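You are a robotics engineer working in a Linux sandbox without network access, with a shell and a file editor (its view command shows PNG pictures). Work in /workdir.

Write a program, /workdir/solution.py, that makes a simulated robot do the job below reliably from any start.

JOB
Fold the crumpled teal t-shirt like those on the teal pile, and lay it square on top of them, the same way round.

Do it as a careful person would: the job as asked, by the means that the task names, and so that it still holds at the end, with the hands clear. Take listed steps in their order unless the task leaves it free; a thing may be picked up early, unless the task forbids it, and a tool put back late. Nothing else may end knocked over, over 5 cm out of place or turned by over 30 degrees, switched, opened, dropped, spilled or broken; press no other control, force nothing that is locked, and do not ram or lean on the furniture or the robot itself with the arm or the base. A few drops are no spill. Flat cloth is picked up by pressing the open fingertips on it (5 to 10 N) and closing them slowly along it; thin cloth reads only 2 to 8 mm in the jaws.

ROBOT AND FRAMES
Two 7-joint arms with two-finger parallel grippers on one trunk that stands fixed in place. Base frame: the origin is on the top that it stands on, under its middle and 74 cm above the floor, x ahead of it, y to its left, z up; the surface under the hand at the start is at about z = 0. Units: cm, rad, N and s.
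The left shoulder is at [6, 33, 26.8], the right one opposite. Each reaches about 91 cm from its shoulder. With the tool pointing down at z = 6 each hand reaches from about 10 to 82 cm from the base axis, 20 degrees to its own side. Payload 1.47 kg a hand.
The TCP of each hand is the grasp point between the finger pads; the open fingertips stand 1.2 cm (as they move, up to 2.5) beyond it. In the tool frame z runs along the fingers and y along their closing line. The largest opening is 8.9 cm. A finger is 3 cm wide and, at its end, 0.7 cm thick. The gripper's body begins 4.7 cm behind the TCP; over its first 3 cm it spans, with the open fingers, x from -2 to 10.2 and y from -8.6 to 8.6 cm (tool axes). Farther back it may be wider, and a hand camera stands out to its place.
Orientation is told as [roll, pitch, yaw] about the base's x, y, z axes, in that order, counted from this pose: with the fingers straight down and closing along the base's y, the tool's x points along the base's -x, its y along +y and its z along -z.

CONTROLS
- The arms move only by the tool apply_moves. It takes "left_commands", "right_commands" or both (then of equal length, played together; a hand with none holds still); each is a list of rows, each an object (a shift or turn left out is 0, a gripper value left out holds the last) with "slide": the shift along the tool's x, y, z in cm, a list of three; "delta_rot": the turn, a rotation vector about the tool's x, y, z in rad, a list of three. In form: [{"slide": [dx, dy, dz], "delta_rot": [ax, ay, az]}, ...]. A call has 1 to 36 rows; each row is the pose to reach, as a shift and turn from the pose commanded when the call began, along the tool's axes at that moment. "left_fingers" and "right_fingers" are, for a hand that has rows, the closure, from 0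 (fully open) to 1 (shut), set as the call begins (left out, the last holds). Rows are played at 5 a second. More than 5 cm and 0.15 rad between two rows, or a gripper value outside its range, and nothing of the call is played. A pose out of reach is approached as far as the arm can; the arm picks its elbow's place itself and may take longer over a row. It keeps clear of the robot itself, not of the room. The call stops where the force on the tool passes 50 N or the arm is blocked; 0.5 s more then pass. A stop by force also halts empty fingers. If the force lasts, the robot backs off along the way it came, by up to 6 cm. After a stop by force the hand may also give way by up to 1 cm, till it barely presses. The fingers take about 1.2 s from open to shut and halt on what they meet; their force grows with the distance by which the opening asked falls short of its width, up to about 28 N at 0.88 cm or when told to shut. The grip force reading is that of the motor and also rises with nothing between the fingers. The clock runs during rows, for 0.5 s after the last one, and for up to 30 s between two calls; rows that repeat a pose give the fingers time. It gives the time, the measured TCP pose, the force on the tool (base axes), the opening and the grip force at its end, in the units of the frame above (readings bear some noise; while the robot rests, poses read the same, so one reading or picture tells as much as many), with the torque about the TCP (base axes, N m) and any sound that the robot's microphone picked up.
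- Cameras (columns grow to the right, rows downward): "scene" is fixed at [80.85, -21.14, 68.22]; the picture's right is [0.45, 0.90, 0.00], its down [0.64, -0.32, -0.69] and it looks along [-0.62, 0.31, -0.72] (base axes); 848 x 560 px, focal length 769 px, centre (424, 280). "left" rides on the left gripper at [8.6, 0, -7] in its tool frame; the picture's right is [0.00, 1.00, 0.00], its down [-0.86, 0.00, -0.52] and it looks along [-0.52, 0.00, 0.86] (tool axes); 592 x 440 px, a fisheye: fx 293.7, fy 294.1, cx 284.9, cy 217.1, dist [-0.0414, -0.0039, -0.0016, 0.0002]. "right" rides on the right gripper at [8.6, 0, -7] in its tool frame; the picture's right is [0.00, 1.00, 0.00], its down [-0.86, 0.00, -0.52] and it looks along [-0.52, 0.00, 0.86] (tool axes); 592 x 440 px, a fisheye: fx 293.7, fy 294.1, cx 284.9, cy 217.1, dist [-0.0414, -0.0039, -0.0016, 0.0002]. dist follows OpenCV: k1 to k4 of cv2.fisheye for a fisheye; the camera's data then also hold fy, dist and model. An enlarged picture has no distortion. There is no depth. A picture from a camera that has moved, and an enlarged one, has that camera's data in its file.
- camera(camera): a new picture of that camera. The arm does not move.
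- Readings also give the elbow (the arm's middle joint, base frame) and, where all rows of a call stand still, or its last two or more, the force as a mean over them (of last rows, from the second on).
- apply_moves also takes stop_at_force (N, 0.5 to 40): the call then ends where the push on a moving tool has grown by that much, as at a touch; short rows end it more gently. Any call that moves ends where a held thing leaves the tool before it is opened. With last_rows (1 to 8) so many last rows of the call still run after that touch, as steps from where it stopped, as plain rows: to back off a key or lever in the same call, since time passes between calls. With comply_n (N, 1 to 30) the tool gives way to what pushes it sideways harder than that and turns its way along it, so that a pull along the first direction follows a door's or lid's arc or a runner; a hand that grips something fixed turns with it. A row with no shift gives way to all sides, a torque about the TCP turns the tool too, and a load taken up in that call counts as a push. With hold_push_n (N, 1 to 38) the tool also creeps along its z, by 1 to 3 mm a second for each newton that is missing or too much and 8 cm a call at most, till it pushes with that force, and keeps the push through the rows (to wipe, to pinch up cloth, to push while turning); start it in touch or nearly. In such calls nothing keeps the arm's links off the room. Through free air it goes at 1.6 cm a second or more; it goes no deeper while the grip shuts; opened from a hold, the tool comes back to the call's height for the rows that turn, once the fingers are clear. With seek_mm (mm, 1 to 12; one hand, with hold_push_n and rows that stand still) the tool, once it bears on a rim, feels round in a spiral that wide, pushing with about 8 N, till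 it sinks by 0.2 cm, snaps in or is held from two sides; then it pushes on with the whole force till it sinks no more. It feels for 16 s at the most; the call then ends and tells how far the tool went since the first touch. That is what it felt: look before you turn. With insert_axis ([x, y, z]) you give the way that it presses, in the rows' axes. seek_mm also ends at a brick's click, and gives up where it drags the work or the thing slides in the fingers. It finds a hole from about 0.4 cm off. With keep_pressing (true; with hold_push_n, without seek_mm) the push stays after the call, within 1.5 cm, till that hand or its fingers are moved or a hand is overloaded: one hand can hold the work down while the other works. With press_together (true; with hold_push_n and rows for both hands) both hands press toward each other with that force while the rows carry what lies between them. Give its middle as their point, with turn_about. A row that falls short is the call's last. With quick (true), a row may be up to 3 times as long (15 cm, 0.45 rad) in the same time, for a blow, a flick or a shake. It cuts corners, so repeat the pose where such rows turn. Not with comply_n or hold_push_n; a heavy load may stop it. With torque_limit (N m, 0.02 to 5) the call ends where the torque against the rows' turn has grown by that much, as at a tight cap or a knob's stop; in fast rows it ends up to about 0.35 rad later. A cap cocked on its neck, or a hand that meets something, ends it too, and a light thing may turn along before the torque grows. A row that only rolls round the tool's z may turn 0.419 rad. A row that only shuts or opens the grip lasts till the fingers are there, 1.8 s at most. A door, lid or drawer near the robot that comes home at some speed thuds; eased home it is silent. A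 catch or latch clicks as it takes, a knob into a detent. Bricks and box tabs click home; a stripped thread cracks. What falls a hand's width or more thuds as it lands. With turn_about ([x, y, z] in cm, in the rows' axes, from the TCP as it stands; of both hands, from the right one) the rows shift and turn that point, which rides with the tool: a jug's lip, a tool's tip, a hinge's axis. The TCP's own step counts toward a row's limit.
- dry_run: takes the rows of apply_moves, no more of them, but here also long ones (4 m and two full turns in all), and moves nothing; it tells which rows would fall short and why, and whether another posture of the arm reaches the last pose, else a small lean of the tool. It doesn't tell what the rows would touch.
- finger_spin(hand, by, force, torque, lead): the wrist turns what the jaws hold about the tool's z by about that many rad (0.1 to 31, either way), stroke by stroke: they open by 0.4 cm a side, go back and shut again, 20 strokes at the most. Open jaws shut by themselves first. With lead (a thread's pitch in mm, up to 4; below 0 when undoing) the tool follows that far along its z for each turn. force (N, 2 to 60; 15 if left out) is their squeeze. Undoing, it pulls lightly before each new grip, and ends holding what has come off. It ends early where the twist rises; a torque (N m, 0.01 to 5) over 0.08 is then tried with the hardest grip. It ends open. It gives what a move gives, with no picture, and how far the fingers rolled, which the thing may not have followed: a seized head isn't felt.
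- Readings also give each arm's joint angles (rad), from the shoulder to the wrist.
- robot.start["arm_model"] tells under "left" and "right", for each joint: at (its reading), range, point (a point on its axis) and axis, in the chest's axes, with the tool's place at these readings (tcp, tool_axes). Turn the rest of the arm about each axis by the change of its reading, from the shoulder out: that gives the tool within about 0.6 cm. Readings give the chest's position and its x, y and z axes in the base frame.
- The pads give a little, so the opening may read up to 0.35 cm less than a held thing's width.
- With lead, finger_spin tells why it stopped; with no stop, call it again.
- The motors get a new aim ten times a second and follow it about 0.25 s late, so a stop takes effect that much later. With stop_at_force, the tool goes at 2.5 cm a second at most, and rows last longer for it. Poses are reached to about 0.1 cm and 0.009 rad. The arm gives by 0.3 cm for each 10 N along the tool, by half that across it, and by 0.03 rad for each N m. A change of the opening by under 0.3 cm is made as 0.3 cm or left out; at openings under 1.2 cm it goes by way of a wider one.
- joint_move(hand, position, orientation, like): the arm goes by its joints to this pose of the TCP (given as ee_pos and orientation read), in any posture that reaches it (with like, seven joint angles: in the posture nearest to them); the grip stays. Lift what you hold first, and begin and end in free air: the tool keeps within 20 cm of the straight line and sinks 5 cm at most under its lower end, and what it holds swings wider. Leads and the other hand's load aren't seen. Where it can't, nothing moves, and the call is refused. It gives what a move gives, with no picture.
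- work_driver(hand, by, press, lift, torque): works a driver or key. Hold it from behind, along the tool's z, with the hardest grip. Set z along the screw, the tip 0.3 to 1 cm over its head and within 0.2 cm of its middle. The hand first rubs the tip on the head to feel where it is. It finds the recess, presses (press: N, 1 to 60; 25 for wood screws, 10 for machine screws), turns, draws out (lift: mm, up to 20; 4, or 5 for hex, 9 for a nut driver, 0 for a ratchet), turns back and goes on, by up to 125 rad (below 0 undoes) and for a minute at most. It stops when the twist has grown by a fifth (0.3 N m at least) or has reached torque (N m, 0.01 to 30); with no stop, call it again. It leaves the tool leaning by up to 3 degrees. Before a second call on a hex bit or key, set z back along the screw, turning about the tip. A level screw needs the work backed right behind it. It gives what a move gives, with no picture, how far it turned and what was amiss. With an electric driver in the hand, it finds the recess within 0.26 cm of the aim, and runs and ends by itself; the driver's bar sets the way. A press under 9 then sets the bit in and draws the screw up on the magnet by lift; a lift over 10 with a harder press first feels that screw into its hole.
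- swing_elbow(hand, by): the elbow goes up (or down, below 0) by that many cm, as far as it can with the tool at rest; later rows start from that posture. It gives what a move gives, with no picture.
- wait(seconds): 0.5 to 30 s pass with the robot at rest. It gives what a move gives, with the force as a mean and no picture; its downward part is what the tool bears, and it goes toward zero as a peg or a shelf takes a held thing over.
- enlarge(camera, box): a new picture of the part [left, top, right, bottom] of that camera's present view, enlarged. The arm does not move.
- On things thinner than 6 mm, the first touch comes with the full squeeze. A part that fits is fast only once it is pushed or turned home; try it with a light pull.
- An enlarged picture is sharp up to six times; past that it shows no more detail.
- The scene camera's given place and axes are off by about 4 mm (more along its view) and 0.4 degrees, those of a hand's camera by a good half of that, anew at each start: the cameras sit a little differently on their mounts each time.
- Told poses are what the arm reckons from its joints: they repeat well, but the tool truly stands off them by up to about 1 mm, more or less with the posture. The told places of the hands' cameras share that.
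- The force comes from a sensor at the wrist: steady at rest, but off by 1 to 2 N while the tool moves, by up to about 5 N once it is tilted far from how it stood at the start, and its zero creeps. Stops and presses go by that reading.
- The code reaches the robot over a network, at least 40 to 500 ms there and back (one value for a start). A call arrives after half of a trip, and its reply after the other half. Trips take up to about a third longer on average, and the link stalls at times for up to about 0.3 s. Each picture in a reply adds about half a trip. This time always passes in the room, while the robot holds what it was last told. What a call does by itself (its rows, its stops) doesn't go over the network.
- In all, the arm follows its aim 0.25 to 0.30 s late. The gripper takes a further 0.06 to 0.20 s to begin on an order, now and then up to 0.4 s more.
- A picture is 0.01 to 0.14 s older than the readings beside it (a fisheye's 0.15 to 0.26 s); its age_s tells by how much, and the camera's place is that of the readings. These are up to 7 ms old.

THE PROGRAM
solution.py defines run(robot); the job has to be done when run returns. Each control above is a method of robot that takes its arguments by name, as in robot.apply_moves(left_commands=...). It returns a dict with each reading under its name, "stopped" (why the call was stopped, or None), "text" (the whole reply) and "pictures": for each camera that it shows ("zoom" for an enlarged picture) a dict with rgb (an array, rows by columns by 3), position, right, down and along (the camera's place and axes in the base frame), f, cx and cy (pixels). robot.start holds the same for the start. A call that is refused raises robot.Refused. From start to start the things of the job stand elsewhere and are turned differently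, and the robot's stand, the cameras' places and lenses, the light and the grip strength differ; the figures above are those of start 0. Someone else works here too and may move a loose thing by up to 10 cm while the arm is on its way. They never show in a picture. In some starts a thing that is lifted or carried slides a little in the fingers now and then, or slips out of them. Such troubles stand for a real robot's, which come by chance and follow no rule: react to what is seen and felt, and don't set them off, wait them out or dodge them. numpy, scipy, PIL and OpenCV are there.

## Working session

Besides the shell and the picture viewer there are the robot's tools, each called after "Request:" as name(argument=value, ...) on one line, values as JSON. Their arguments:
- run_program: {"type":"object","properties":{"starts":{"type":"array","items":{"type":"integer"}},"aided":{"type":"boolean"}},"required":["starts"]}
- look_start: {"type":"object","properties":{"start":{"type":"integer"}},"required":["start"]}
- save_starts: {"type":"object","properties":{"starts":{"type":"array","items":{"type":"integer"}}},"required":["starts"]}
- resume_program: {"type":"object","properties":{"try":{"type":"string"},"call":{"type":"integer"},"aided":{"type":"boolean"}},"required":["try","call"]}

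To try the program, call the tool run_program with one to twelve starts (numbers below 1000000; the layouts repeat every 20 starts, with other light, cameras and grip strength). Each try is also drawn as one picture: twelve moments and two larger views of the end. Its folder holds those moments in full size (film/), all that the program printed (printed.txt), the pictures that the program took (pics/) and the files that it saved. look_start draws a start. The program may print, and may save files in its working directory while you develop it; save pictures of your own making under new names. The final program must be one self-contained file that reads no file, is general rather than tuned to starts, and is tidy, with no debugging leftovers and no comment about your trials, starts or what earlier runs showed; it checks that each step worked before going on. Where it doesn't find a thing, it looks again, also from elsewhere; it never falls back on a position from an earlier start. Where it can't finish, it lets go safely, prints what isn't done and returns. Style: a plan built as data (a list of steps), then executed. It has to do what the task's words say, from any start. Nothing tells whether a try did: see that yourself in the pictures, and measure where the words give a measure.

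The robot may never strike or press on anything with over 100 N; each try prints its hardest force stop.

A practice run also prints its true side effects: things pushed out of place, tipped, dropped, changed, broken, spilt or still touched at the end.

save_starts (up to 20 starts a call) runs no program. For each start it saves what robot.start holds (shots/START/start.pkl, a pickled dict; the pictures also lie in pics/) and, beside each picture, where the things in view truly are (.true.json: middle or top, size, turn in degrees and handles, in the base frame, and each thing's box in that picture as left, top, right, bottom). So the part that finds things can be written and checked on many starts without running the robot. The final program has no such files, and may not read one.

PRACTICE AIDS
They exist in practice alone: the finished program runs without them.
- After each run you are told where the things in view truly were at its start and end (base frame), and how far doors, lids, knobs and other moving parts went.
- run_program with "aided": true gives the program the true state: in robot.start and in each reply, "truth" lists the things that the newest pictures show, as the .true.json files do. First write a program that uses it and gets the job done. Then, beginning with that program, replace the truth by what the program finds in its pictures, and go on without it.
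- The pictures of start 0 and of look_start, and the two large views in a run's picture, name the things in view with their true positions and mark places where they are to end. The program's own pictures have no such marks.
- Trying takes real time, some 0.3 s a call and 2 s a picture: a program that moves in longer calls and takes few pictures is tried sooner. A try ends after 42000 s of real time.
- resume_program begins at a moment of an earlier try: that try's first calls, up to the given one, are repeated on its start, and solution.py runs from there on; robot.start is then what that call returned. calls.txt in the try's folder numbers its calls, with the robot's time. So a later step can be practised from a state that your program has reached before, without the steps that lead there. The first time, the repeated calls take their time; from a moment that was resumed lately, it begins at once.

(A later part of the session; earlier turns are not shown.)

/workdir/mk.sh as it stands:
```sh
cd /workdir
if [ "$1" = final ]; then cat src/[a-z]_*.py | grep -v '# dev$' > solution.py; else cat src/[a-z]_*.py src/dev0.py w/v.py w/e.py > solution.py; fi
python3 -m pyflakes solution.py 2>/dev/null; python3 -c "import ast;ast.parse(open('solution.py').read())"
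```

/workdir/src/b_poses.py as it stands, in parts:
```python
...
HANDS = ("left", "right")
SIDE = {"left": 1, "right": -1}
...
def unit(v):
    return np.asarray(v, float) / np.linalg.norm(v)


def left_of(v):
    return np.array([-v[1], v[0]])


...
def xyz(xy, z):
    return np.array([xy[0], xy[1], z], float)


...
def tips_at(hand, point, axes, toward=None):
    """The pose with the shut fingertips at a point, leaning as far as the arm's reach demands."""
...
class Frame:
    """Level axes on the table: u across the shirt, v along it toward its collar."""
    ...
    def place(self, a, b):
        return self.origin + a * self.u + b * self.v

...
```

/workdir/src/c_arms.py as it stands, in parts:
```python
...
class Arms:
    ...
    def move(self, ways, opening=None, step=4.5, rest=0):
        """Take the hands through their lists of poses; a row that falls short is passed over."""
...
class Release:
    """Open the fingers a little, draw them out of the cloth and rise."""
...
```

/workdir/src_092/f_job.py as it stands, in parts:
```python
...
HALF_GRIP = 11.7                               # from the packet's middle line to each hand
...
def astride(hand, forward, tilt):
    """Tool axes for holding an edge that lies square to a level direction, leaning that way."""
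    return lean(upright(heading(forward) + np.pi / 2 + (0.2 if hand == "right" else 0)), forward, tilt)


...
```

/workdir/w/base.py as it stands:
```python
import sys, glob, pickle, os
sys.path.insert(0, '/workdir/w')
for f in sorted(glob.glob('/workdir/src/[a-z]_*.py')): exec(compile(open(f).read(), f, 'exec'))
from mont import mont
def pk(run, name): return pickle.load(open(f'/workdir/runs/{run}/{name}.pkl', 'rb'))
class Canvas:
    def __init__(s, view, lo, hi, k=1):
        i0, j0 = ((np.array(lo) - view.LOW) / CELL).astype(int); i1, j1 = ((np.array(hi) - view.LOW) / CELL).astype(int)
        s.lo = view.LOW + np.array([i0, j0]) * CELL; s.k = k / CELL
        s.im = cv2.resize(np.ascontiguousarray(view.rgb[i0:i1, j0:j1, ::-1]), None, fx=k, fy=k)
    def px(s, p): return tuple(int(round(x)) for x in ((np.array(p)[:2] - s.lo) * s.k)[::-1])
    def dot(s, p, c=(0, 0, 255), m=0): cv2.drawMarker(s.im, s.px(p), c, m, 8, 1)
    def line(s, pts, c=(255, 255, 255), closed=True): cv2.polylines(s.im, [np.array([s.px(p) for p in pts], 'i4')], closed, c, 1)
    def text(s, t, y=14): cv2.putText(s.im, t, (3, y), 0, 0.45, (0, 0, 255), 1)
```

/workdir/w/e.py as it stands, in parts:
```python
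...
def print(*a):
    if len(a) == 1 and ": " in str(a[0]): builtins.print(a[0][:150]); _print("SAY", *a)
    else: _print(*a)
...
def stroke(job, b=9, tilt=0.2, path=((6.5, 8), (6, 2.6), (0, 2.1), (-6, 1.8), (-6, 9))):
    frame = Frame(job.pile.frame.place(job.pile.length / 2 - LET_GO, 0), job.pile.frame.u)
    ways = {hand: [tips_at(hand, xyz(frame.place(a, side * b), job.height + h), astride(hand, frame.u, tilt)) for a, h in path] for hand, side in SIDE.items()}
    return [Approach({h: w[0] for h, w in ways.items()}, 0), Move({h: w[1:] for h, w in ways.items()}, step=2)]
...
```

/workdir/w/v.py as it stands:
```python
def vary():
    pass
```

View /workdir/w/o.jpg

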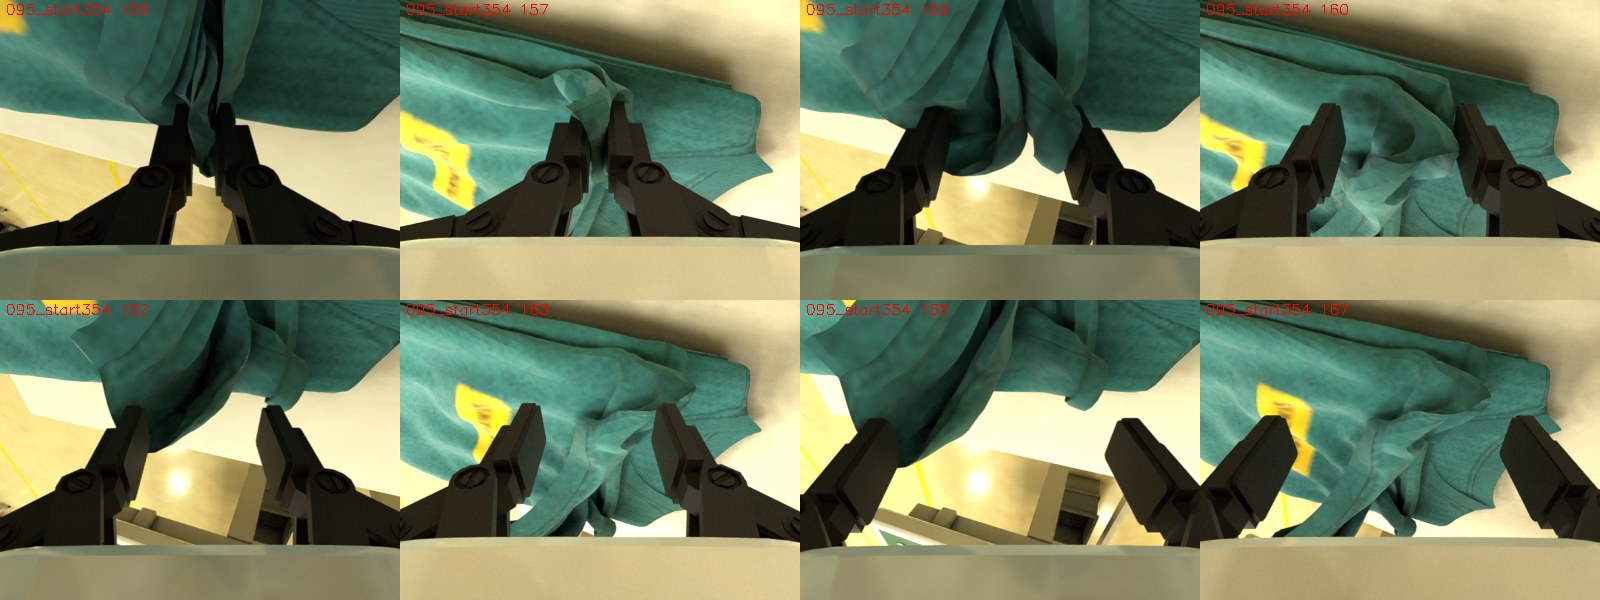

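```bash
cd /workdir; cat w/rd.py | head -30; python3 w/rd.py $(ls -d runs/08[2-9]_* runs/091_*) 2>&1 | cut -c1-220 | head -70
```

```text
"""rd.py runs: truth before/after the redraw, relative to the pile"""
import re,sys,numpy as np
for r in sys.argv[1:]:
    log=open(f'{r}/log.txt').read()
    t=re.findall(r'TRUTH packet (\[\[.*?\]\]) neck (\[.*?\]) open \S+ top (\S+) pile \((\[.*?\]), (\S+)\) box (\[\[.*?\]\]) (\[.*\])',log)
    lab=re.findall(r'\nlabel \[\s*(\S+)\s+(\S+)\s*\] (\S+)',log); ch=re.findall(r'collar height (\S+)',log)[2:]
    if not t: continue
    g=re.search(r'== lay_down_packet\n(?:back.*\n)?.*? w(\S+) .*? w(\S+) ',log).groups(); s=r[-3:]+' g%s/%s'%g
    for k,x in enumerate(t):
        own,neck,top,c,yaw,box,cen=map(eval,x); a=np.radians(yaw-90); R=np.array([[np.cos(a),-np.sin(a)],[np.sin(a),np.cos(a)]])
        L=lambda p:(np.array(p)[...,:2]-c[:2])@R
        b=L(box); far=b[b[:,0]>0]; far=far[np.argsort(far[:,1])]; h=L(own)[:2,0]
        s+=' | hem %.1f %.1f neck %.1f fold %.1f %.1f lab %.1f c%s'%(*h,L(neck)[0],*far[:,0],float(lab[k][0]),ch[k])
    print(s)
260 g0.8/0.8 | hem -10.7 -8.3 neck -11.5 fold 19.5 19.9 lab 3.4 c5.2 | hem -10.4 -8.2 neck -15.3 fold 17.9 18.1 lab -0.5 c4.8
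261 g0.76/0.84 | hem -11.1 -8.3 neck -12.5 fold 18.5 19.4 lab 2.4 c6.2 | hem -10.7 -7.9 neck -15.6 fold 17.6 17.9 lab -0.5 c5.8
262 g0.88/0.8 | hem -9.5 -9.9 neck -6.3 fold 20.5 20.9 lab 3.6 c6.4 | hem -9.6 -7.7 neck -16.6 fold 17.1 18.6 lab -1.3 c4.8
263 g1.0/0.81 | hem -9.7 -11.0 neck -6.5 fold 19.2 19.7 lab 3.4 c7.0 | hem -7.9 -10.1 neck -10.8 fold 19.2 19.8 lab 3.5 c7.0 | hem -8.2 -9.5 neck -10.7 fold 19.0 19.9 lab 3.1 c7.6
264 g0.73/0.68 | hem -10.8 -6.8 neck -12.4 fold 19.0 17.0 lab 2.7 c6.0 | hem -10.7 -6.7 neck -15.1 fold 19.0 15.0 lab 0.0 c5.4
266 g0.88/0.88 | hem -10.4 -9.1 neck -5.2 fold 20.4 19.9 lab 2.8 c6.6 | hem -10.0 -8.3 neck -16.0 fold 18.5 18.3 lab -1.2 c6.6
267 g0.99/0.72 | hem -11.4 -9.7 neck -5.5 fold 17.6 19.7 lab 1.5 c7.8 | hem -14.2 -12.2 neck -13.9 fold 15.3 16.7 lab -1.5 c7.6
268 g0.92/0.68 | hem -9.0 -8.6 neck -5.7 fold 20.6 18.2 lab 4.0 c6.2 | hem -8.0 -8.2 neck -15.3 fold 18.6 16.9 lab -0.7 c4.8
270 g0.68/0.84 | hem -10.8 -9.5 neck -12.0 fold 20.4 19.9 lab 2.7 c6.0 | hem -10.8 -9.5 neck -15.4 fold 17.9 18.4 lab -1.0 c6.0
271 g0.74/0.82 | hem -10.2 -8.2 neck -11.1 fold 19.0 20.0 lab 3.6 c5.2 | hem -9.9 -8.1 neck -15.7 fold 17.2 18.9 lab -0.2 c4.8
273 g0.81/0.81 | hem -8.5 -7.8 neck -12.0 fold 20.1 21.1 lab 2.5 c6.2 | hem -8.3 -7.6 neck -15.0 fold 18.7 20.2 lab -0.9 c5.8
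Traceback (most recent call last):
  File "/workdir/w/rd.py", line 8, in <module>
    g=re.search(r'== lay_down_packet\n(?:back.*\n)?.*? w(\S+) .*? w(\S+) ',log).groups(); s=r[-3:]+' g%s/%s'%g
      ^^^^^^^^^^^^^^^^^^^^^^^^^^^^^^^^^^^^^^^^^^^^^^^^^^^^^^^^^^^^^^^^^^^^^^^^^^^^^^^^
AttributeError: 'NoneType' object has no attribute 'groups'
```

```bash
cd /workdir; cat > w/rp.py <<'E'
"""rp.py runs: redraw pinches"""
import re,sys,os
for r in sys.argv[1:]:
    if not os.path.exists(f'{r}/log.txt'): continue
    log=open(f'{r}/log.txt').read()
    parts=re.findall(r'== draw_shoulders\n(.*?)(?=\n== |\Z)',log,re.S)
    if not parts: continue
    lab=re.findall(r'\nlabel \[\s*(\S+)\s+(\S+)\s*\] (\S+)',log)
    s=r[5:8]+'_'+r[-3:]+' felt %s lab '%re.findall(r'felt (\S{4})',log)[-1:]+' > '.join('%.1f,%.1f,%s'%(float(a),float(b),c) for a,b,c in lab)
    for p in parts:
        rows=[re.findall(r'(\S+),(\S+),(\S+) o\S+ F(\S+),(\S+),(\S+) w(\S+) g(\S+)',l) for l in p.split('\n') if l.startswith('#')]
        for k,h in enumerate('LR'):
            s+=' '+h
            for a,b in zip(rows,rows[1:]):
                if float(a[k][6])>2 and float(b[k][6])<2: s+=' [%s/%s w%s]'%(a[k][5],b[k][5],b[k][6])
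        s+=' |'
    print(s)
E
python3 w/rp.py $(ls -d runs/08[6-9]_* runs/091_*) 2>&1 | cut -c1-260
```

```text
086_272 felt ['3.71'] lab 2.8,-0.9,-2.0 > -0.8,-0.7,0.3 L [2.1/7.0 w0.44] R [2.4/7.2 w0.32] |
086_274 felt ['3.76'] lab 3.1,-1.3,-0.7 > -1.5,-1.7,-0.0 L [3.5/11.1 w0.32] R [1.8/6.5 w0.76] |
086_275 felt ['3.70'] lab 3.1,-0.9,-2.3 > -1.0,-1.2,0.6 L [1.7/7.7 w0.55] R [0.7/3.8 w0.51] |
086_276 felt ['3.73'] lab 0.8,1.2,10.8 > -3.1,0.7,9.9 L [1.2/5.9 w0.67] R [0.8/5.3 w0.31] |
086_278 felt ['3.72'] lab 3.2,-0.5,-3.9 > -1.7,-0.2,-3.3 L [1.4/5.7 w0.39] R [1.0/4.8 w0.47] |
086_279 felt ['3.68'] lab 3.8,-0.7,-1.5 > -1.2,-0.6,1.1 L [0.9/3.6 w0.61] R [0.5/3.5 w0.29] |
086_280 felt ['3.66'] lab 0.7,-1.3,-8.2 > -1.8,-1.6,-5.2 L [1.3/4.1 w0.25] R [0.8/4.8 w0.4] |
086_281 felt ['3.71'] lab 2.2,0.2,10.1 > -2.2,-1.1,-2.0 L [0.4/5.8 w0.41] R [1.2/4.8 w0.67] |
086_283 felt ['3.72'] lab 2.1,-0.7,-2.0 > -0.8,-1.1,1.2 L [1.3/8.1 w0.39] R [0.9/2.3 w0.23] |
086_284 felt ['3.69'] lab 1.9,-1.0,-7.3 > -1.5,-1.1,0.8 L [2.1/5.7 w0.4] R [-0.5/2.8 w0.55] |
086_289 felt ['3.78'] lab 1.6,-0.8,-2.4 > -0.9,-0.4,0.1 L [1.0/3.0 w0.38] R [1.4/3.2 w0.28] |
088_290 felt ['3.70'] lab 2.1,-0.2,-1.2 > -0.6,-0.7,1.2 L [0.9/4.2 w0.25] R [1.5/3.9 w0.36] |
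088_291 felt ['3.73'] lab 3.5,0.7,0.6 > -0.7,0.1,1.7 L [1.2/3.6 w0.32] R [0.7/2.6 w0.36] |
088_292 felt ['3.69'] lab 2.8,1.6,-10.2 > -1.7,2.3,7.9 > -1.7,1.5,10.7 L [1.5/4.5 w0.31] R [3.1/4.9 w0.29] | L [0.5/1.3 w0.31] R [4.4/6.5 w0.43] |
088_293 felt ['3.75'] lab 2.8,0.7,-0.6 > -0.9,0.1,1.7 L [1.7/8.8 w0.39] R [1.8/2.8 w0.23] |
088_294 felt ['3.71'] lab 2.2,0.0,1.6 > -1.4,-0.2,1.4 L [0.9/3.4 w0.31] R [0.7/3.1 w0.41] |
088_295 felt ['3.69'] lab 2.2,-0.4,-1.2 > -1.4,-0.7,-1.7 L [2.1/7.5 w0.36] R [0.8/3.0 w0.0] [1.0/5.5 w0.21] |
088_296 felt ['3.68'] lab 3.4,0.6,2.1 > -0.9,0.1,1.0 L [0.4/1.3 w0.26] R [0.7/3.3 w0.23] |
088_298 felt ['3.72'] lab 4.0,-1.2,-2.0 > -0.7,-1.3,0.8 L [0.1/2.9 w0.21] R [-0.6/-0.5 w0.21] |
088_299 felt ['3.70'] lab 3.5,0.9,2.0 > -2.1,0.1,1.5 L [1.1/5.3 w0.25] R [0.8/0.8 w0.0] [1.0/1.2 w0.25] |
088_304 felt ['3.70'] lab 2.2,-2.2,-5.7 > -0.8,-1.8,2.4 L [0.7/2.4 w0.22] R [-0.2/0.1 w0.18] |
088_307 felt ['3.71'] lab 2.7,-0.4,-0.4 > -0.7,-0.9,-0.0 L [0.6/3.2 w0.32] R [1.1/3.1 w0.29] |
089_300 felt [] lab 2.2,-1.1,-0.3 > -0.1,-1.3,-0.5 L [0.2/2.1 w0.24] R [0.1/2.0 w0.2] |
089_302 felt ['3.72'] lab 2.4,-0.7,-1.1 > -0.8,-0.8,1.3 L [2.1/5.3 w0.27] R [0.2/0.8 w0.2] |
089_303 felt ['3.64'] lab 2.9,0.2,2.4 > -1.0,-0.1,2.3 L [1.4/3.3 w0.31] R [0.8/3.1 w0.23] |
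089_306 felt ['3.69'] lab 2.8,0.2,-1.7 > -1.5,0.3,-0.4 L [1.1/9.0 w0.44] R [1.4/4.9 w0.4] |
089_308 felt ['3.72'] lab 3.7,-0.7,-1.3 > -1.4,-1.1,0.9 L [0.7/4.1 w0.33] R [0.6/2.9 w0.23] |
089_309 felt ['3.69'] lab 1.6,-1.3,-1.6 > -0.4,-1.6,1.9 L [0.4/0.7 w0.24] R [0.7/2.8 w0.33] |
089_310 felt ['3.76'] lab 2.2,-2.2,-10.5 > -1.1,-2.8,-2.9 > -1.4,-3.0,-6.4 L [0.3/0.8 w0.29] R [-0.2/1.8 w0.21] | L [0.5/0.5 w0.21] R [0.0/-0.3 w0.0] [-0.2/-0.4 w0.0] [-0.1/-0.1 w0.0] [-0.2/2.4 w0.23] |
089_312 felt ['3.70'] lab 3.5,-1.1,-3.0 > -1.3,-1.6,-0.9 L [0.6/5.1 w0.24] R [2.3/7.1 w0.24] |
089_313 felt ['3.73'] lab 3.0,-1.8,-6.2 > -1.4,-0.9,0.5 L [1.2/4.9 w0.24] R [0.4/1.2 w0.27] |
089_315 felt ['3.69'] lab 3.1,-0.8,0.0 > -0.9,-0.5,0.9 L [0.7/4.3 w0.33] R [1.2/4.8 w0.24] |
089_321 felt ['3.70'] lab 2.6,-1.8,-0.9 > -0.8,-2.6,-0.4 > -1.2,-2.8,0.2 L [2.0/9.8 w0.2] R [1.3/3.6 w0.36] | L [1.5/6.1 w0.0] [0.7/5.0 w0.0] [2.7/7.8 w0.36] R [0.0/-0.1 w0.32] |
089_327 felt ['3.70'] lab 3.1,-1.0,-2.2 > -1.2,-1.0,-1.2 L [0.9/5.1 w0.24] R [1.2/2.9 w0.19] |
091_328 felt ['3.71'] lab 3.9,-0.1,0.9 > -1.1,0.1,2.7 L [1.2/3.3 w0.4] R [0.6/3.0 w0.23] |
091_329 felt ['3.77'] lab 3.5,-0.1,-0.6 > -0.4,-0.2,-0.6 L [0.6/2.7 w0.23] R [1.0/2.2 w0.23] |
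091_330 felt ['3.67'] lab 1.9,-1.4,-1.4 > -1.3,-1.0,0.2 L [0.7/5.1 w0.27] R [0.6/3.9 w0.33] |
091_331 felt ['3.75'] lab 2.3,-0.1,-0.7 > -1.4,-0.3,0.2 L [0.7/3.0 w0.23] R [0.2/1.2 w0.29] |
091_332 felt ['3.70'] lab 3.2,0.5,-2.6 > -0.5,0.6,3.1 L [1.3/4.2 w0.24] R [3.4/6.8 w0.24] |
091_333 felt ['3.73'] lab 3.1,0.2,3.1 > -0.1,-0.0,2.2 L [0.2/0.8 w0.2] R [0.0/2.1 w0.24] |
091_334 felt ['3.69'] lab 3.6,-0.5,-7.8 > -1.2,-0.4,-2.3 L [0.0/0.1 w0.0] [-0.1/-0.1 w0.0] [0.1/0.6 w0.0] [0.1/3.7 w0.21] R [1.9/4.3 w0.21] |
091_336 felt ['3.71'] lab 2.1,-1.2,0.9 > -1.2,-1.3,0.4 L [1.4/3.2 w0.36] R [0.3/3.0 w0.23] |
091_338 felt ['3.71'] lab 3.3,-0.1,-0.3 > -0.9,0.3,1.1 L [0.6/2.9 w0.32] R [0.7/3.9 w0.19] |
091_339 felt ['3.77'] lab 3.1,-0.9,0.6 > -0.8,-0.1,1.2 L [0.9/4.0 w0.28] R [-0.1/1.5 w0.2] |
091_341 felt ['3.69'] lab 2.7,-0.3,-1.5 > -0.9,-0.5,0.6 L [1.9/9.0 w0.23] R [0.8/2.4 w0.2] |
091_344 felt ['3.67'] lab 3.6,-1.8,-2.7 > -0.8,-0.7,0.2 L [0.6/2.8 w0.24] R [0.4/2.7 w0.21] |
```

```bash
cd /workdir; sed -i '$d' w/e.py; cat >> w/e.py <<'E'
PARTS, LAST = [tip_collar_back, see_packet, shot, lambda job: stroke(job, 9, 0.3, ((6.5, 8), (6, 2.8), (-1, 2.5), (-6, 2.0), (-6, 9))), shot, see_packet], 0
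E
sh mk.sh
```

```text
(no output)
```

Request:
resume_program(try="092_start354", call=126, aided=true)

```text
start 354: the program ran to its end; ended at 265 s after 20 calls; force stops 0; side effects: none; picture: runs/096_start354/film.png
truly, at the start (base frame, cm): teal t-shirt middle [45.1, -3.2, 2.0], its own corners (two of the hem, then the upper outer ends) [[56.9, 2.8, 0.2], [52.0, 4.3, 0.2], [52.5, 1.0, 0.5], [46.7, 3.7, 6.8]], the middle of its top edge [49.5, -27.5, 0.8], 26% lying open; folded teal t-shirt middle [47.0, 45.0, 2.9], turned 91.0 degrees
truly, at the end (base frame, cm): teal t-shirt middle [47.9, 44.9, 5.6], its own corners (two of the hem, then the upper outer ends) [[36.3, 40.0, 5.0], [35.2, 54.8, 4.4], [48.3, 45.0, 4.4], [44.4, 48.6, 5.5]], the middle of its top edge [33.4, 46.1, 4.1], 26% lying open; folded teal t-shirt middle [47.0, 45.0, 2.9], turned 91.0 degrees; folded teal t-shirt middle [46.4, 45.7, 0.9], turned 89.0 degrees
```

```bash
cd /workdir; python3 w/ex.py runs/096_start354
```

```text
     label [2.03 0.25] 0.9 abs [2.43 0.25]
096_start354 packet hem [[-9.9, -5.1], [-11.7, 9.3]] neck [-13.2   1.    4.1] top 9.2 pile [0. 0.] box [-12.1 -14.4] [18.1 15.3]
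096_start354 shot hem [[-9.9, -5.1], [-11.7, 9.3]] neck [-13.2   1.    4.1] top 9.2 pile [0. 0.] box [-12.1 -14.4] [18.1 15.3]
096_start354 shot hem [[-10.7, -5.0], [-11.8, 9.8]] neck [-13.6   1.1   4.1] top 11.5 pile [0. 0.] box [-17.2 -13.4] [13.5 14.9]
     label [-4.23 -0.81] -21.6 abs [-3.83 -0.81]
096_start354 packet hem [[-10.7, -5.0], [-11.8, 9.8]] neck [-13.6   1.1   4.1] top 11.5 pile [0. 0.] box [-17.2 -13.4] [13.5 14.9]
```

View /workdir/w/o.jpg

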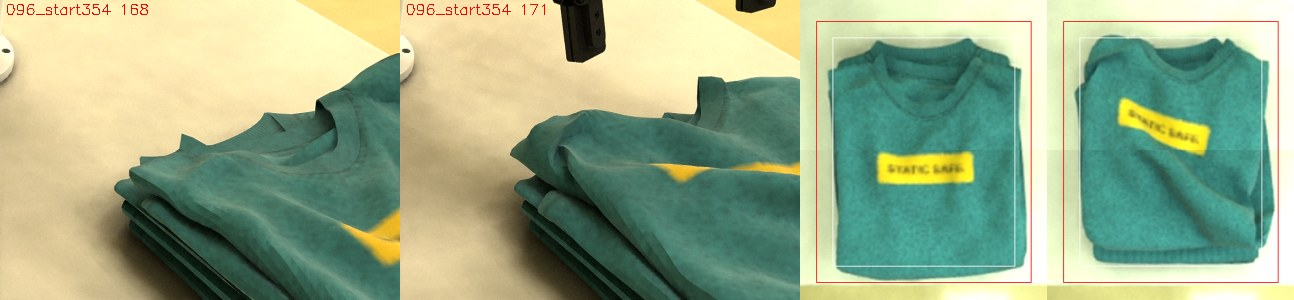

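```bash
cd /workdir; sed -i '$d' w/e.py; cat >> w/e.py <<'E'
def sweep(path, step=2, opening=None):
    def f(job):
        tips = {h: job.arms.tips(h) for h in HANDS}
        if not hasattr(job, "lg"):
            line = unit((tips["left"] - tips["right"])[:2]); job.lg = Frame((tips["left"] + tips["right"])[:2] / 2, -left_of(line))
        frame = job.lg; job.arms.holding = set()
        job.arms.move({hand: [tips_at(hand, xyz(frame.place(a, b * side), job.height + z), astride(hand, frame.u, tilt))
                              for a, b, z, tilt in path] for hand, side in SIDE.items()}, opening, step=step)
    return f
def rel(o): return lambda job: [Release(opening=o, rise=False)]
PARTS, LAST = [sweep([(0, 11.7, 2.8, 0.35)]), shot, rel(5), shot, cams, sweep([(0, HALF_GRIP, 4.2, 0.2), (0, 10.5, 3.6, 0.15), (-3.7, 10.5, 3.2, 0.05)]), shot, sweep([(-7.1, 10.5, 2.6, 0), (-8, 10.5, 9, 0)]), shot, see_packet], 0
E
sh mk.sh
```

```text
(no output)
```

Request:
resume_program(try="092_start351", call=120, aided=true)

```text
start 351: the program ran to its end; ended at 276 s after 16 calls; force stops 0; side effects: none; picture: runs/097_start351/film.png
truly, at the start (base frame, cm): teal t-shirt middle [44.0, 2.6, 2.0], its own corners (two of the hem, then the upper outer ends) [[57.2, 3.2, 0.2], [53.3, 6.6, 0.2], [52.5, 3.5, 0.5], [48.2, 8.3, 6.8]], the middle of its top edge [38.1, -21.4, 0.8], 26% lying open; folded teal t-shirt middle [42.0, 44.9, 2.9], turned 91.0 degrees; folded teal t-shirt middle [41.4, 45.7, 0.9], turned 89.0 degrees
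truly, at the end (base frame, cm): teal t-shirt middle [44.5, 44.7, 5.3], its own corners (two of the hem, then the upper outer ends) [[28.9, 37.4, 4.7], [30.3, 53.1, 5.7], [41.3, 43.3, 5.1], [38.7, 49.6, 5.2]], the middle of its top edge [29.9, 44.5, 5.7], 27% lying open; folded teal t-shirt middle [42.0, 44.9, 2.9], turned 91.0 degrees; folded teal t-shirt middle [41.4, 45.7, 0.9], turned 89.0 degrees
```

```bash
cd /workdir; python3 w/ex.py runs/097_start351
```

```text
097_start351 shot hem [[-10.8, -7.6], [-9.1, 8.5]] neck [-5.2  0.5  7.3] top 11.4 pile [ 0.  -0.1] box [ -8.9 -15.2] [18.7 13.8]
097_start351 shot hem [[-12.3, -8.1], [-11.1, 8.2]] neck [-5.7  1.1  7. ] top 11.7 pile [ 0.  -0.1] box [-10.8 -15.2] [18.7 13.8]
097_start351 cams hem [[-12.3, -8.1], [-11.1, 8.2]] neck [-5.7  1.1  7. ] top 11.6 pile [ 0.  -0.1] box [-10.8 -15.2] [18.7 13.8]
097_start351 shot hem [[-12.9, -7.8], [-11.6, 8.0]] neck [-7.5  1.   6.4] top 10.0 pile [ 0.  -0.1] box [-12.1 -15.2] [18.7 13.6]
097_start351 shot hem [[-13.1, -7.6], [-11.7, 8.1]] neck [-12.1  -0.5   5.7] top 10.0 pile [ 0.  -0.1] box [-12.1 -15.2] [18.7 13.5]
     label [ 0.2  -0.75] -5.4 abs [ 0.6  -0.75]
097_start351 packet hem [[-13.1, -7.6], [-11.7, 8.1]] neck [-12.1  -0.5   5.7] top 10.0 pile [ 0.  -0.1] box [-12.1 -15.2] [18.7 13.5]
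```

View /workdir/w/o.jpg

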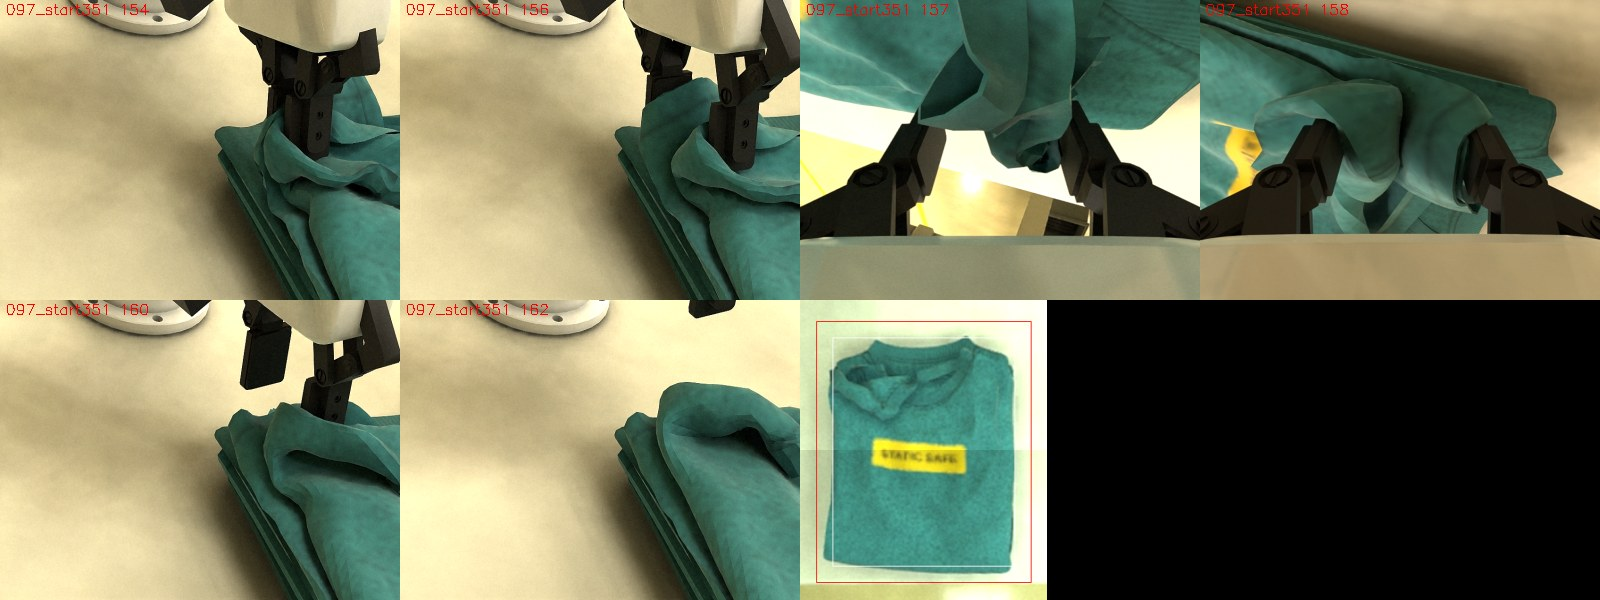

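```bash
cd /workdir; sed -i '$d' w/e.py; cat >> w/e.py <<'E'
PARTS, LAST = [sweep([(0, 11.7, 2.8, 0.35)]), rel(5), sweep([(0, HALF_GRIP, 4.2, 0.2), (0, 10.5, 3.6, 0.15), (-3.7, 10.5, 3.2, 0.05), (-7.1, 10.5, 2.6, 0), (-8, 10.5, 9, 0)]), shot, sweep([(4.5, 9.5, 9, 0.2), (4.5, 9.5, 3.7, 0.2), (-3, 9.5, 3.2, 0.1)], opening=0), shot, sweep([(-9.5, 9.5, 2.6, 0), (-10, 9.5, 9, 0)]), shot, see_packet], 0
E
sh mk.sh
```

```text
(no output)
```

Request:
resume_program(try="092_start351", call=120, aided=true)

```text
start 351: the program ran to its end; ended at 281 s after 14 calls; force stops 0; side effects: none; picture: runs/098_start351/film.png
truly, at the start (base frame, cm): teal t-shirt middle [44.0, 2.6, 2.0], its own corners (two of the hem, then the upper outer ends) [[57.2, 3.2, 0.2], [53.3, 6.6, 0.2], [52.5, 3.5, 0.5], [48.2, 8.3, 6.8]], the middle of its top edge [38.1, -21.4, 0.8], 26% lying open; folded teal t-shirt middle [42.0, 44.9, 2.9], turned 91.0 degrees; folded teal t-shirt middle [41.4, 45.7, 0.9], turned 89.0 degrees
truly, at the end (base frame, cm): teal t-shirt middle [42.7, 44.6, 5.4], its own corners (two of the hem, then the upper outer ends) [[28.7, 37.7, 4.4], [30.2, 53.0, 5.7], [41.1, 43.4, 5.2], [38.2, 49.6, 5.2]], the middle of its top edge [28.2, 45.3, 4.1], 27% lying open; folded teal t-shirt middle [42.0, 44.9, 2.9], turned 91.0 degrees; folded teal t-shirt middle [41.4, 45.7, 0.9], turned 89.0 degrees
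```

```bash
cd /workdir; python3 w/ex.py runs/098_start351
```

```text
098_start351 shot hem [[-13.2, -7.5], [-11.7, 8.1]] neck [-12.1  -0.3   6. ] top 10.2 pile [ 0.  -0.1] box [-12.2 -15.2] [18.6 13.4]
098_start351 shot hem [[-13.1, -7.5], [-11.7, 8.1]] neck [-12.8  -0.3   4.1] top 9.1 pile [ 0.  -0.1] box [-12.2 -15.2] [18.6 13.4]
098_start351 shot hem [[-13.3, -7.4], [-11.8, 7.9]] neck [-14.2   0.4   4.4] top 13.1 pile [ 0.  -0.1] box [-18.7 -15.3] [15.1 12.8]
     label [-4.54 -1.45] -21.3 abs [-4.14 -1.45]
098_start351 packet hem [[-13.3, -7.3], [-11.8, 8.0]] neck [-13.8   0.3   4.1] top 10.5 pile [ 0.  -0.1] box [-17.9 -15.4] [15.9 13.3]
```

View /workdir/w/o.jpg

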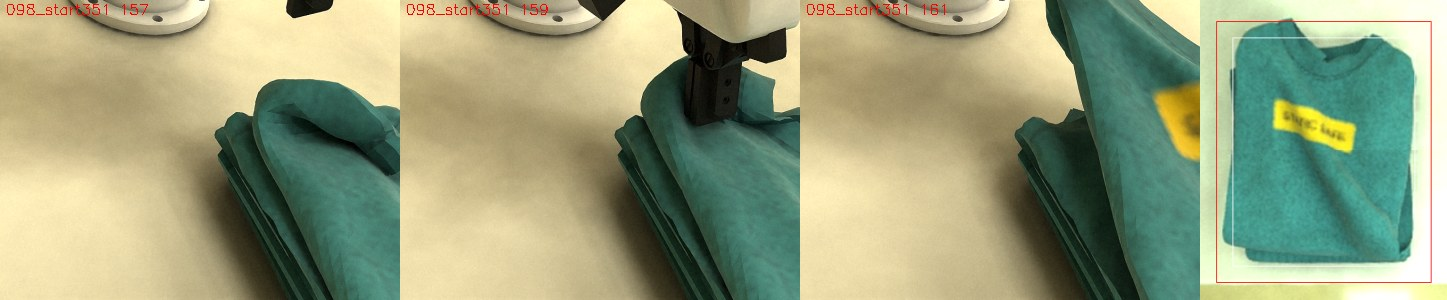

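```bash
cd /workdir; grep '^#' runs/098_start351/log.txt | sed -E 's/ j[^ ]+ e[^ ]+//g' | cut -c1-170 | head -6; sed -i '$d' w/e.py; cat >> w/e.py <<'E'
PARTS, LAST = [sweep([(0, 11.7, 2.8, 0.35)]), rel(5), sweep([(0, HALF_GRIP, 4.2, 0.2), (0, 10.5, 3.6, 0.15), (-3.7, 10.5, 3.2, 0.05), (-7.1, 10.5, 2.6, 0), (-8, 10.5, 9, 0)]), sweep([(6, 9.5, 9, 0.2), (6, 9.5, 4, 0.2), (-1.5, 9.5, 3.4, 0.1)], opening=3), shot, sweep([(-7, 9.5, 3, 0), (-8, 9.5, 9, 0)]), shot, see_packet], 0
E
sh mk.sh
```

```text
#1 t=256 apply 32.8,56.6,8.8 o-0.35,-0.00,1.61 F0.4,-1.2,0.0 w0.71 g24 | 33.6,33.3,8.8 o-0.34,0.07,1.79 F0.9,1.0,1.7 w0.78 g22
#2 t=258 apply 32.8,56.6,8.9 o-0.35,0.00,1.61 F-0.4,-0.7,-0.6 w4.96 g0 | 33.7,33.3,8.8 o-0.34,0.07,1.79 F-0.3,0.8,-0.1 w4.99 g0
#3 t=262 apply 25.8,55.2,15.2 o-0.01,0.00,1.61 F-0.1,0.0,-0.7 w4.96 g0 | 26.4,34.0,15.2 o-0.03,-0.05,1.80 F-0.3,0.1,0.2 w4.99 g0
#6 t=267 apply 30.6,54.4,9.3 o-0.10,-0.00,1.61 F-0.1,-0.5,-0.6 w0.0 g22 | 31.2,35.2,9.4 o-0.16,-0.06,1.80 F-0.1,0.4,0.0 w0.0 g20
#8 t=270 apply 23.9,54.1,15.2 o-0.00,-0.00,1.61 F0.1,0.2,-0.6 w0.0 g22 | 24.5,34.9,15.2 o-0.03,-0.07,1.81 F0.6,0.6,-0.7 w0.0 g20
#10 t=274 apply 23.9,54.1,15.2 o-0.00,-0.00,1.61 F0.1,0.3,-0.6 w0.0 g22 | 38.4,5.7,30.1 o-0.01,0.00,1.77 F0.0,0.3,-0.4 w0.0 g20
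```

Request:
resume_program(try="092_start351", call=120, aided=true)

```text
start 351: the program ran to its end; ended at 281 s after 13 calls; force stops 0; side effects: none; picture: runs/099_start351/film.png
truly, at the start (base frame, cm): teal t-shirt middle [44.0, 2.6, 2.0], its own corners (two of the hem, then the upper outer ends) [[57.2, 3.2, 0.2], [53.3, 6.6, 0.2], [52.5, 3.5, 0.5], [48.2, 8.3, 6.8]], the middle of its top edge [38.1, -21.4, 0.8], 26% lying open; folded teal t-shirt middle [42.0, 44.9, 2.9], turned 91.0 degrees; folded teal t-shirt middle [41.4, 45.7, 0.9], turned 89.0 degrees
truly, at the end (base frame, cm): teal t-shirt middle [42.9, 44.6, 5.4], its own corners (two of the hem, then the upper outer ends) [[28.7, 37.7, 4.4], [30.2, 52.8, 5.8], [41.1, 43.4, 5.2], [38.3, 49.7, 5.1]], the middle of its top edge [28.8, 45.1, 4.1], 27% lying open; folded teal t-shirt middle [42.0, 44.9, 2.9], turned 91.0 degrees; folded teal t-shirt middle [41.4, 45.7, 0.9], turned 89.0 degrees
```

```bash
cd /workdir; python3 w/ex.py runs/099_start351
```

```text
099_start351 shot hem [[-13.2, -7.4], [-11.7, 8.1]] neck [-12.9  -0.2   4.1] top 8.6 pile [ 0.  -0.1] box [-12.2 -15.2] [18.6 13.4]
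099_start351 shot hem [[-13.3, -7.3], [-11.8, 7.8]] neck [-13.2   0.1   4.1] top 10.1 pile [ 0.  -0.1] box [-17.3 -15.3] [16.2 13. ]
     label [-4.27 -1.31] -17.3 abs [-3.87 -1.31]
099_start351 packet hem [[-13.3, -7.3], [-11.8, 7.8]] neck [-13.2   0.1   4.1] top 10.1 pile [ 0.  -0.1] box [-17.3 -15.3] [16.2 13. ]
```

View /workdir/w/o.jpg

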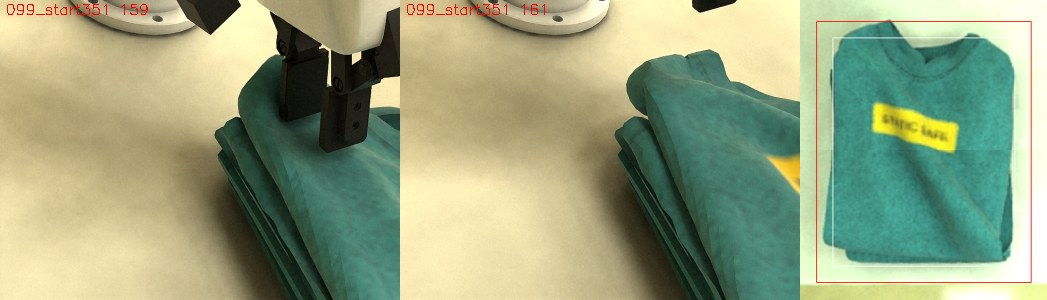

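```bash
cd /workdir; sed -i '$d' w/e.py; cat >> w/e.py <<'E'
PARTS, LAST = [sweep([(0, 11.7, 2.8, 0.35)]), rel(5), sweep([(0, HALF_GRIP, 4.2, 0.2), (0, 10.5, 3.6, 0.15), (-3.7, 10.5, 3.2, 0.05), (-7.1, 10.5, 2.6, 0), (-8, 10.5, 9, 0)]), sweep([(6, 9.5, 9, 0.2), (6, 9.5, 4, 0.2), (-1, 9.5, 3.6, 0.1), (-3.5, 9.5, 4.8, 0.1), (-5, 9.5, 9, 0.1)], opening=3), shot, see_packet], 0
E
sh mk.sh
```

```text
(no output)
```

Request:
resume_program(try="092_start351", call=120, aided=true)

```text
start 351: the program ran to its end; ended at 277 s after 11 calls; force stops 0; side effects: none; picture: runs/100_start351/film.png
truly, at the start (base frame, cm): teal t-shirt middle [44.0, 2.6, 2.0], its own corners (two of the hem, then the upper outer ends) [[57.2, 3.2, 0.2], [53.3, 6.6, 0.2], [52.5, 3.5, 0.5], [48.2, 8.3, 6.8]], the middle of its top edge [38.1, -21.4, 0.8], 26% lying open; folded teal t-shirt middle [42.0, 44.9, 2.9], turned 91.0 degrees; folded teal t-shirt middle [41.4, 45.7, 0.9], turned 89.0 degrees
truly, at the end (base frame, cm): teal t-shirt middle [43.1, 43.5, 5.4], its own corners (two of the hem, then the upper outer ends) [[28.7, 37.8, 4.5], [30.1, 51.2, 5.7], [40.9, 42.9, 4.9], [35.5, 47.1, 4.7]], the middle of its top edge [26.6, 43.1, 4.1], 28% lying open; folded teal t-shirt middle [42.0, 44.9, 2.9], turned 91.0 degrees; folded teal t-shirt middle [41.4, 45.7, 0.9], turned 89.0 degrees
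```

```bash
cd /workdir; python3 w/ex.py runs/100_start351
```

```text
100_start351 shot hem [[-13.3, -7.3], [-11.8, 8.1]] neck [-13.2   0.    4.1] top 13.0 pile [ 0.  -0.1] box [-16.6 -15.1] [16.2 12.9]
     label [-2.74 -4.19] -12.9 abs [-2.34 -4.19]
100_start351 packet hem [[-13.3, -7.2], [-11.9, 6.2]] neck [-15.4  -1.9   4.1] top 10.8 pile [ 0.  -0.1] box [-15.4 -16. ] [15.8 12.2]
```

View /workdir/w/o.jpg

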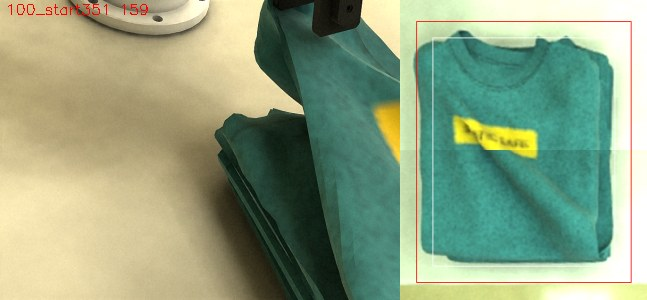

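```bash
cd /workdir; sed -i '$d' w/e.py; cat >> w/e.py <<'E'
PARTS, LAST = [sweep([(0, 11.7, 2.8, 0.35)]), rel(4), sweep([(-0.3, HALF_GRIP, 2.3, 0.05), (-3, HALF_GRIP, 2.1, 0)]), shot, sweep([(-5.5, 11.3, 2.2, 0)]), shot, sweep([(-7.1, 11, 3.2, 0), (-8, 10.5, 9, 0)]), shot, see_packet], 0
E
sh mk.sh
```

```text
(no output)
```

Request:
resume_program(try="092_start351", call=120, aided=true)

```text
start 351: the program ran to its end; ended at 276 s after 14 calls; force stops 0; side effects: none; picture: runs/101_start351/film.png
truly, at the start (base frame, cm): teal t-shirt middle [44.0, 2.6, 2.0], its own corners (two of the hem, then the upper outer ends) [[57.2, 3.2, 0.2], [53.3, 6.6, 0.2], [52.5, 3.5, 0.5], [48.2, 8.3, 6.8]], the middle of its top edge [38.1, -21.4, 0.8], 26% lying open; folded teal t-shirt middle [42.0, 44.9, 2.9], turned 91.0 degrees; folded teal t-shirt middle [41.4, 45.7, 0.9], turned 89.0 degrees
truly, at the end (base frame, cm): teal t-shirt middle [39.9, 41.8, 5.1], its own corners (two of the hem, then the upper outer ends) [[23.2, 34.4, 5.5], [27.2, 52.2, 5.3], [36.0, 41.4, 5.3], [32.2, 45.6, 5.2]], the middle of its top edge [28.4, 42.3, 7.2], 27% lying open; folded teal t-shirt middle [42.0, 44.9, 2.9], turned 91.0 degrees; folded teal t-shirt middle [41.4, 45.7, 0.9], turned 89.0 degrees
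```

```bash
cd /workdir; python3 w/ex.py runs/101_start351; grep '^#' runs/101_start351/log.txt | sed -E 's/ j[^ ]+ e[^ ]+//g' | cut -c1-170 | head -5
```

```text
101_start351 shot hem [[-13.5, -7.8], [-12.1, 7.8]] neck [-8.2  0.7  6.7] top 10.2 pile [ 0.  -0.1] box [-12.8 -15.8] [18.2 13.5]
101_start351 shot hem [[-15.8, -7.4], [-12.9, 7.7]] neck [-10.7   0.9   6.8] top 8.8 pile [ 0.  -0.1] box [-15.3 -16.8] [16.9 13.3]
101_start351 shot hem [[-17.7, -7.3], [-13.5, 8.0]] neck [-12.5   1.    8.9] top 14.6 pile [ 0.  -0.1] box [-17.8 -18.3] [16.2 12.9]
     label [-4.21 -3.93] -8.1 abs [-3.81 -3.93]
101_start351 packet hem [[-18.8, -10.6], [-14.8, 7.2]] neck [-13.6  -2.7   7.2] top 8.8 pile [ 0.  -0.1] box [-18.1 -18.5] [15.3 11.8]
#1 t=256 apply 32.8,56.6,8.8 o-0.35,-0.00,1.61 F0.4,-1.2,0.0 w0.71 g24 | 33.6,33.3,8.8 o-0.34,0.07,1.79 F0.9,1.0,1.7 w0.78 g22
#2 t=258 apply 32.8,56.6,8.8 o-0.35,-0.00,1.60 F-0.4,-0.7,-0.6 w4.0 g0 | 33.6,33.3,8.8 o-0.33,0.07,1.79 F-0.1,0.7,-0.2 w3.97 g0
#3 t=260 apply 30.8,56.6,8.2 o-0.01,0.00,1.61 F0.6,0.0,-0.4 w4.0 g0 | 31.5,33.0,8.4 o-0.04,-0.05,1.80 F1.2,0.5,0.7 w3.97 g0
#6 t=263 apply 28.4,56.1,8.4 o0.00,0.00,1.60 F0.4,0.0,-0.6 w4.0 g0 | 29.1,33.4,8.4 o-0.02,-0.03,1.81 F0.6,0.7,0.1 w3.97 g0
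#8 t=266 apply 25.8,55.2,15.3 o0.00,0.00,1.60 F0.0,-0.4,-0.6 w4.0 g0 | 26.4,34.0,15.2 o-0.03,-0.06,1.81 F0.3,0.6,-0.8 w3.97 g0
```

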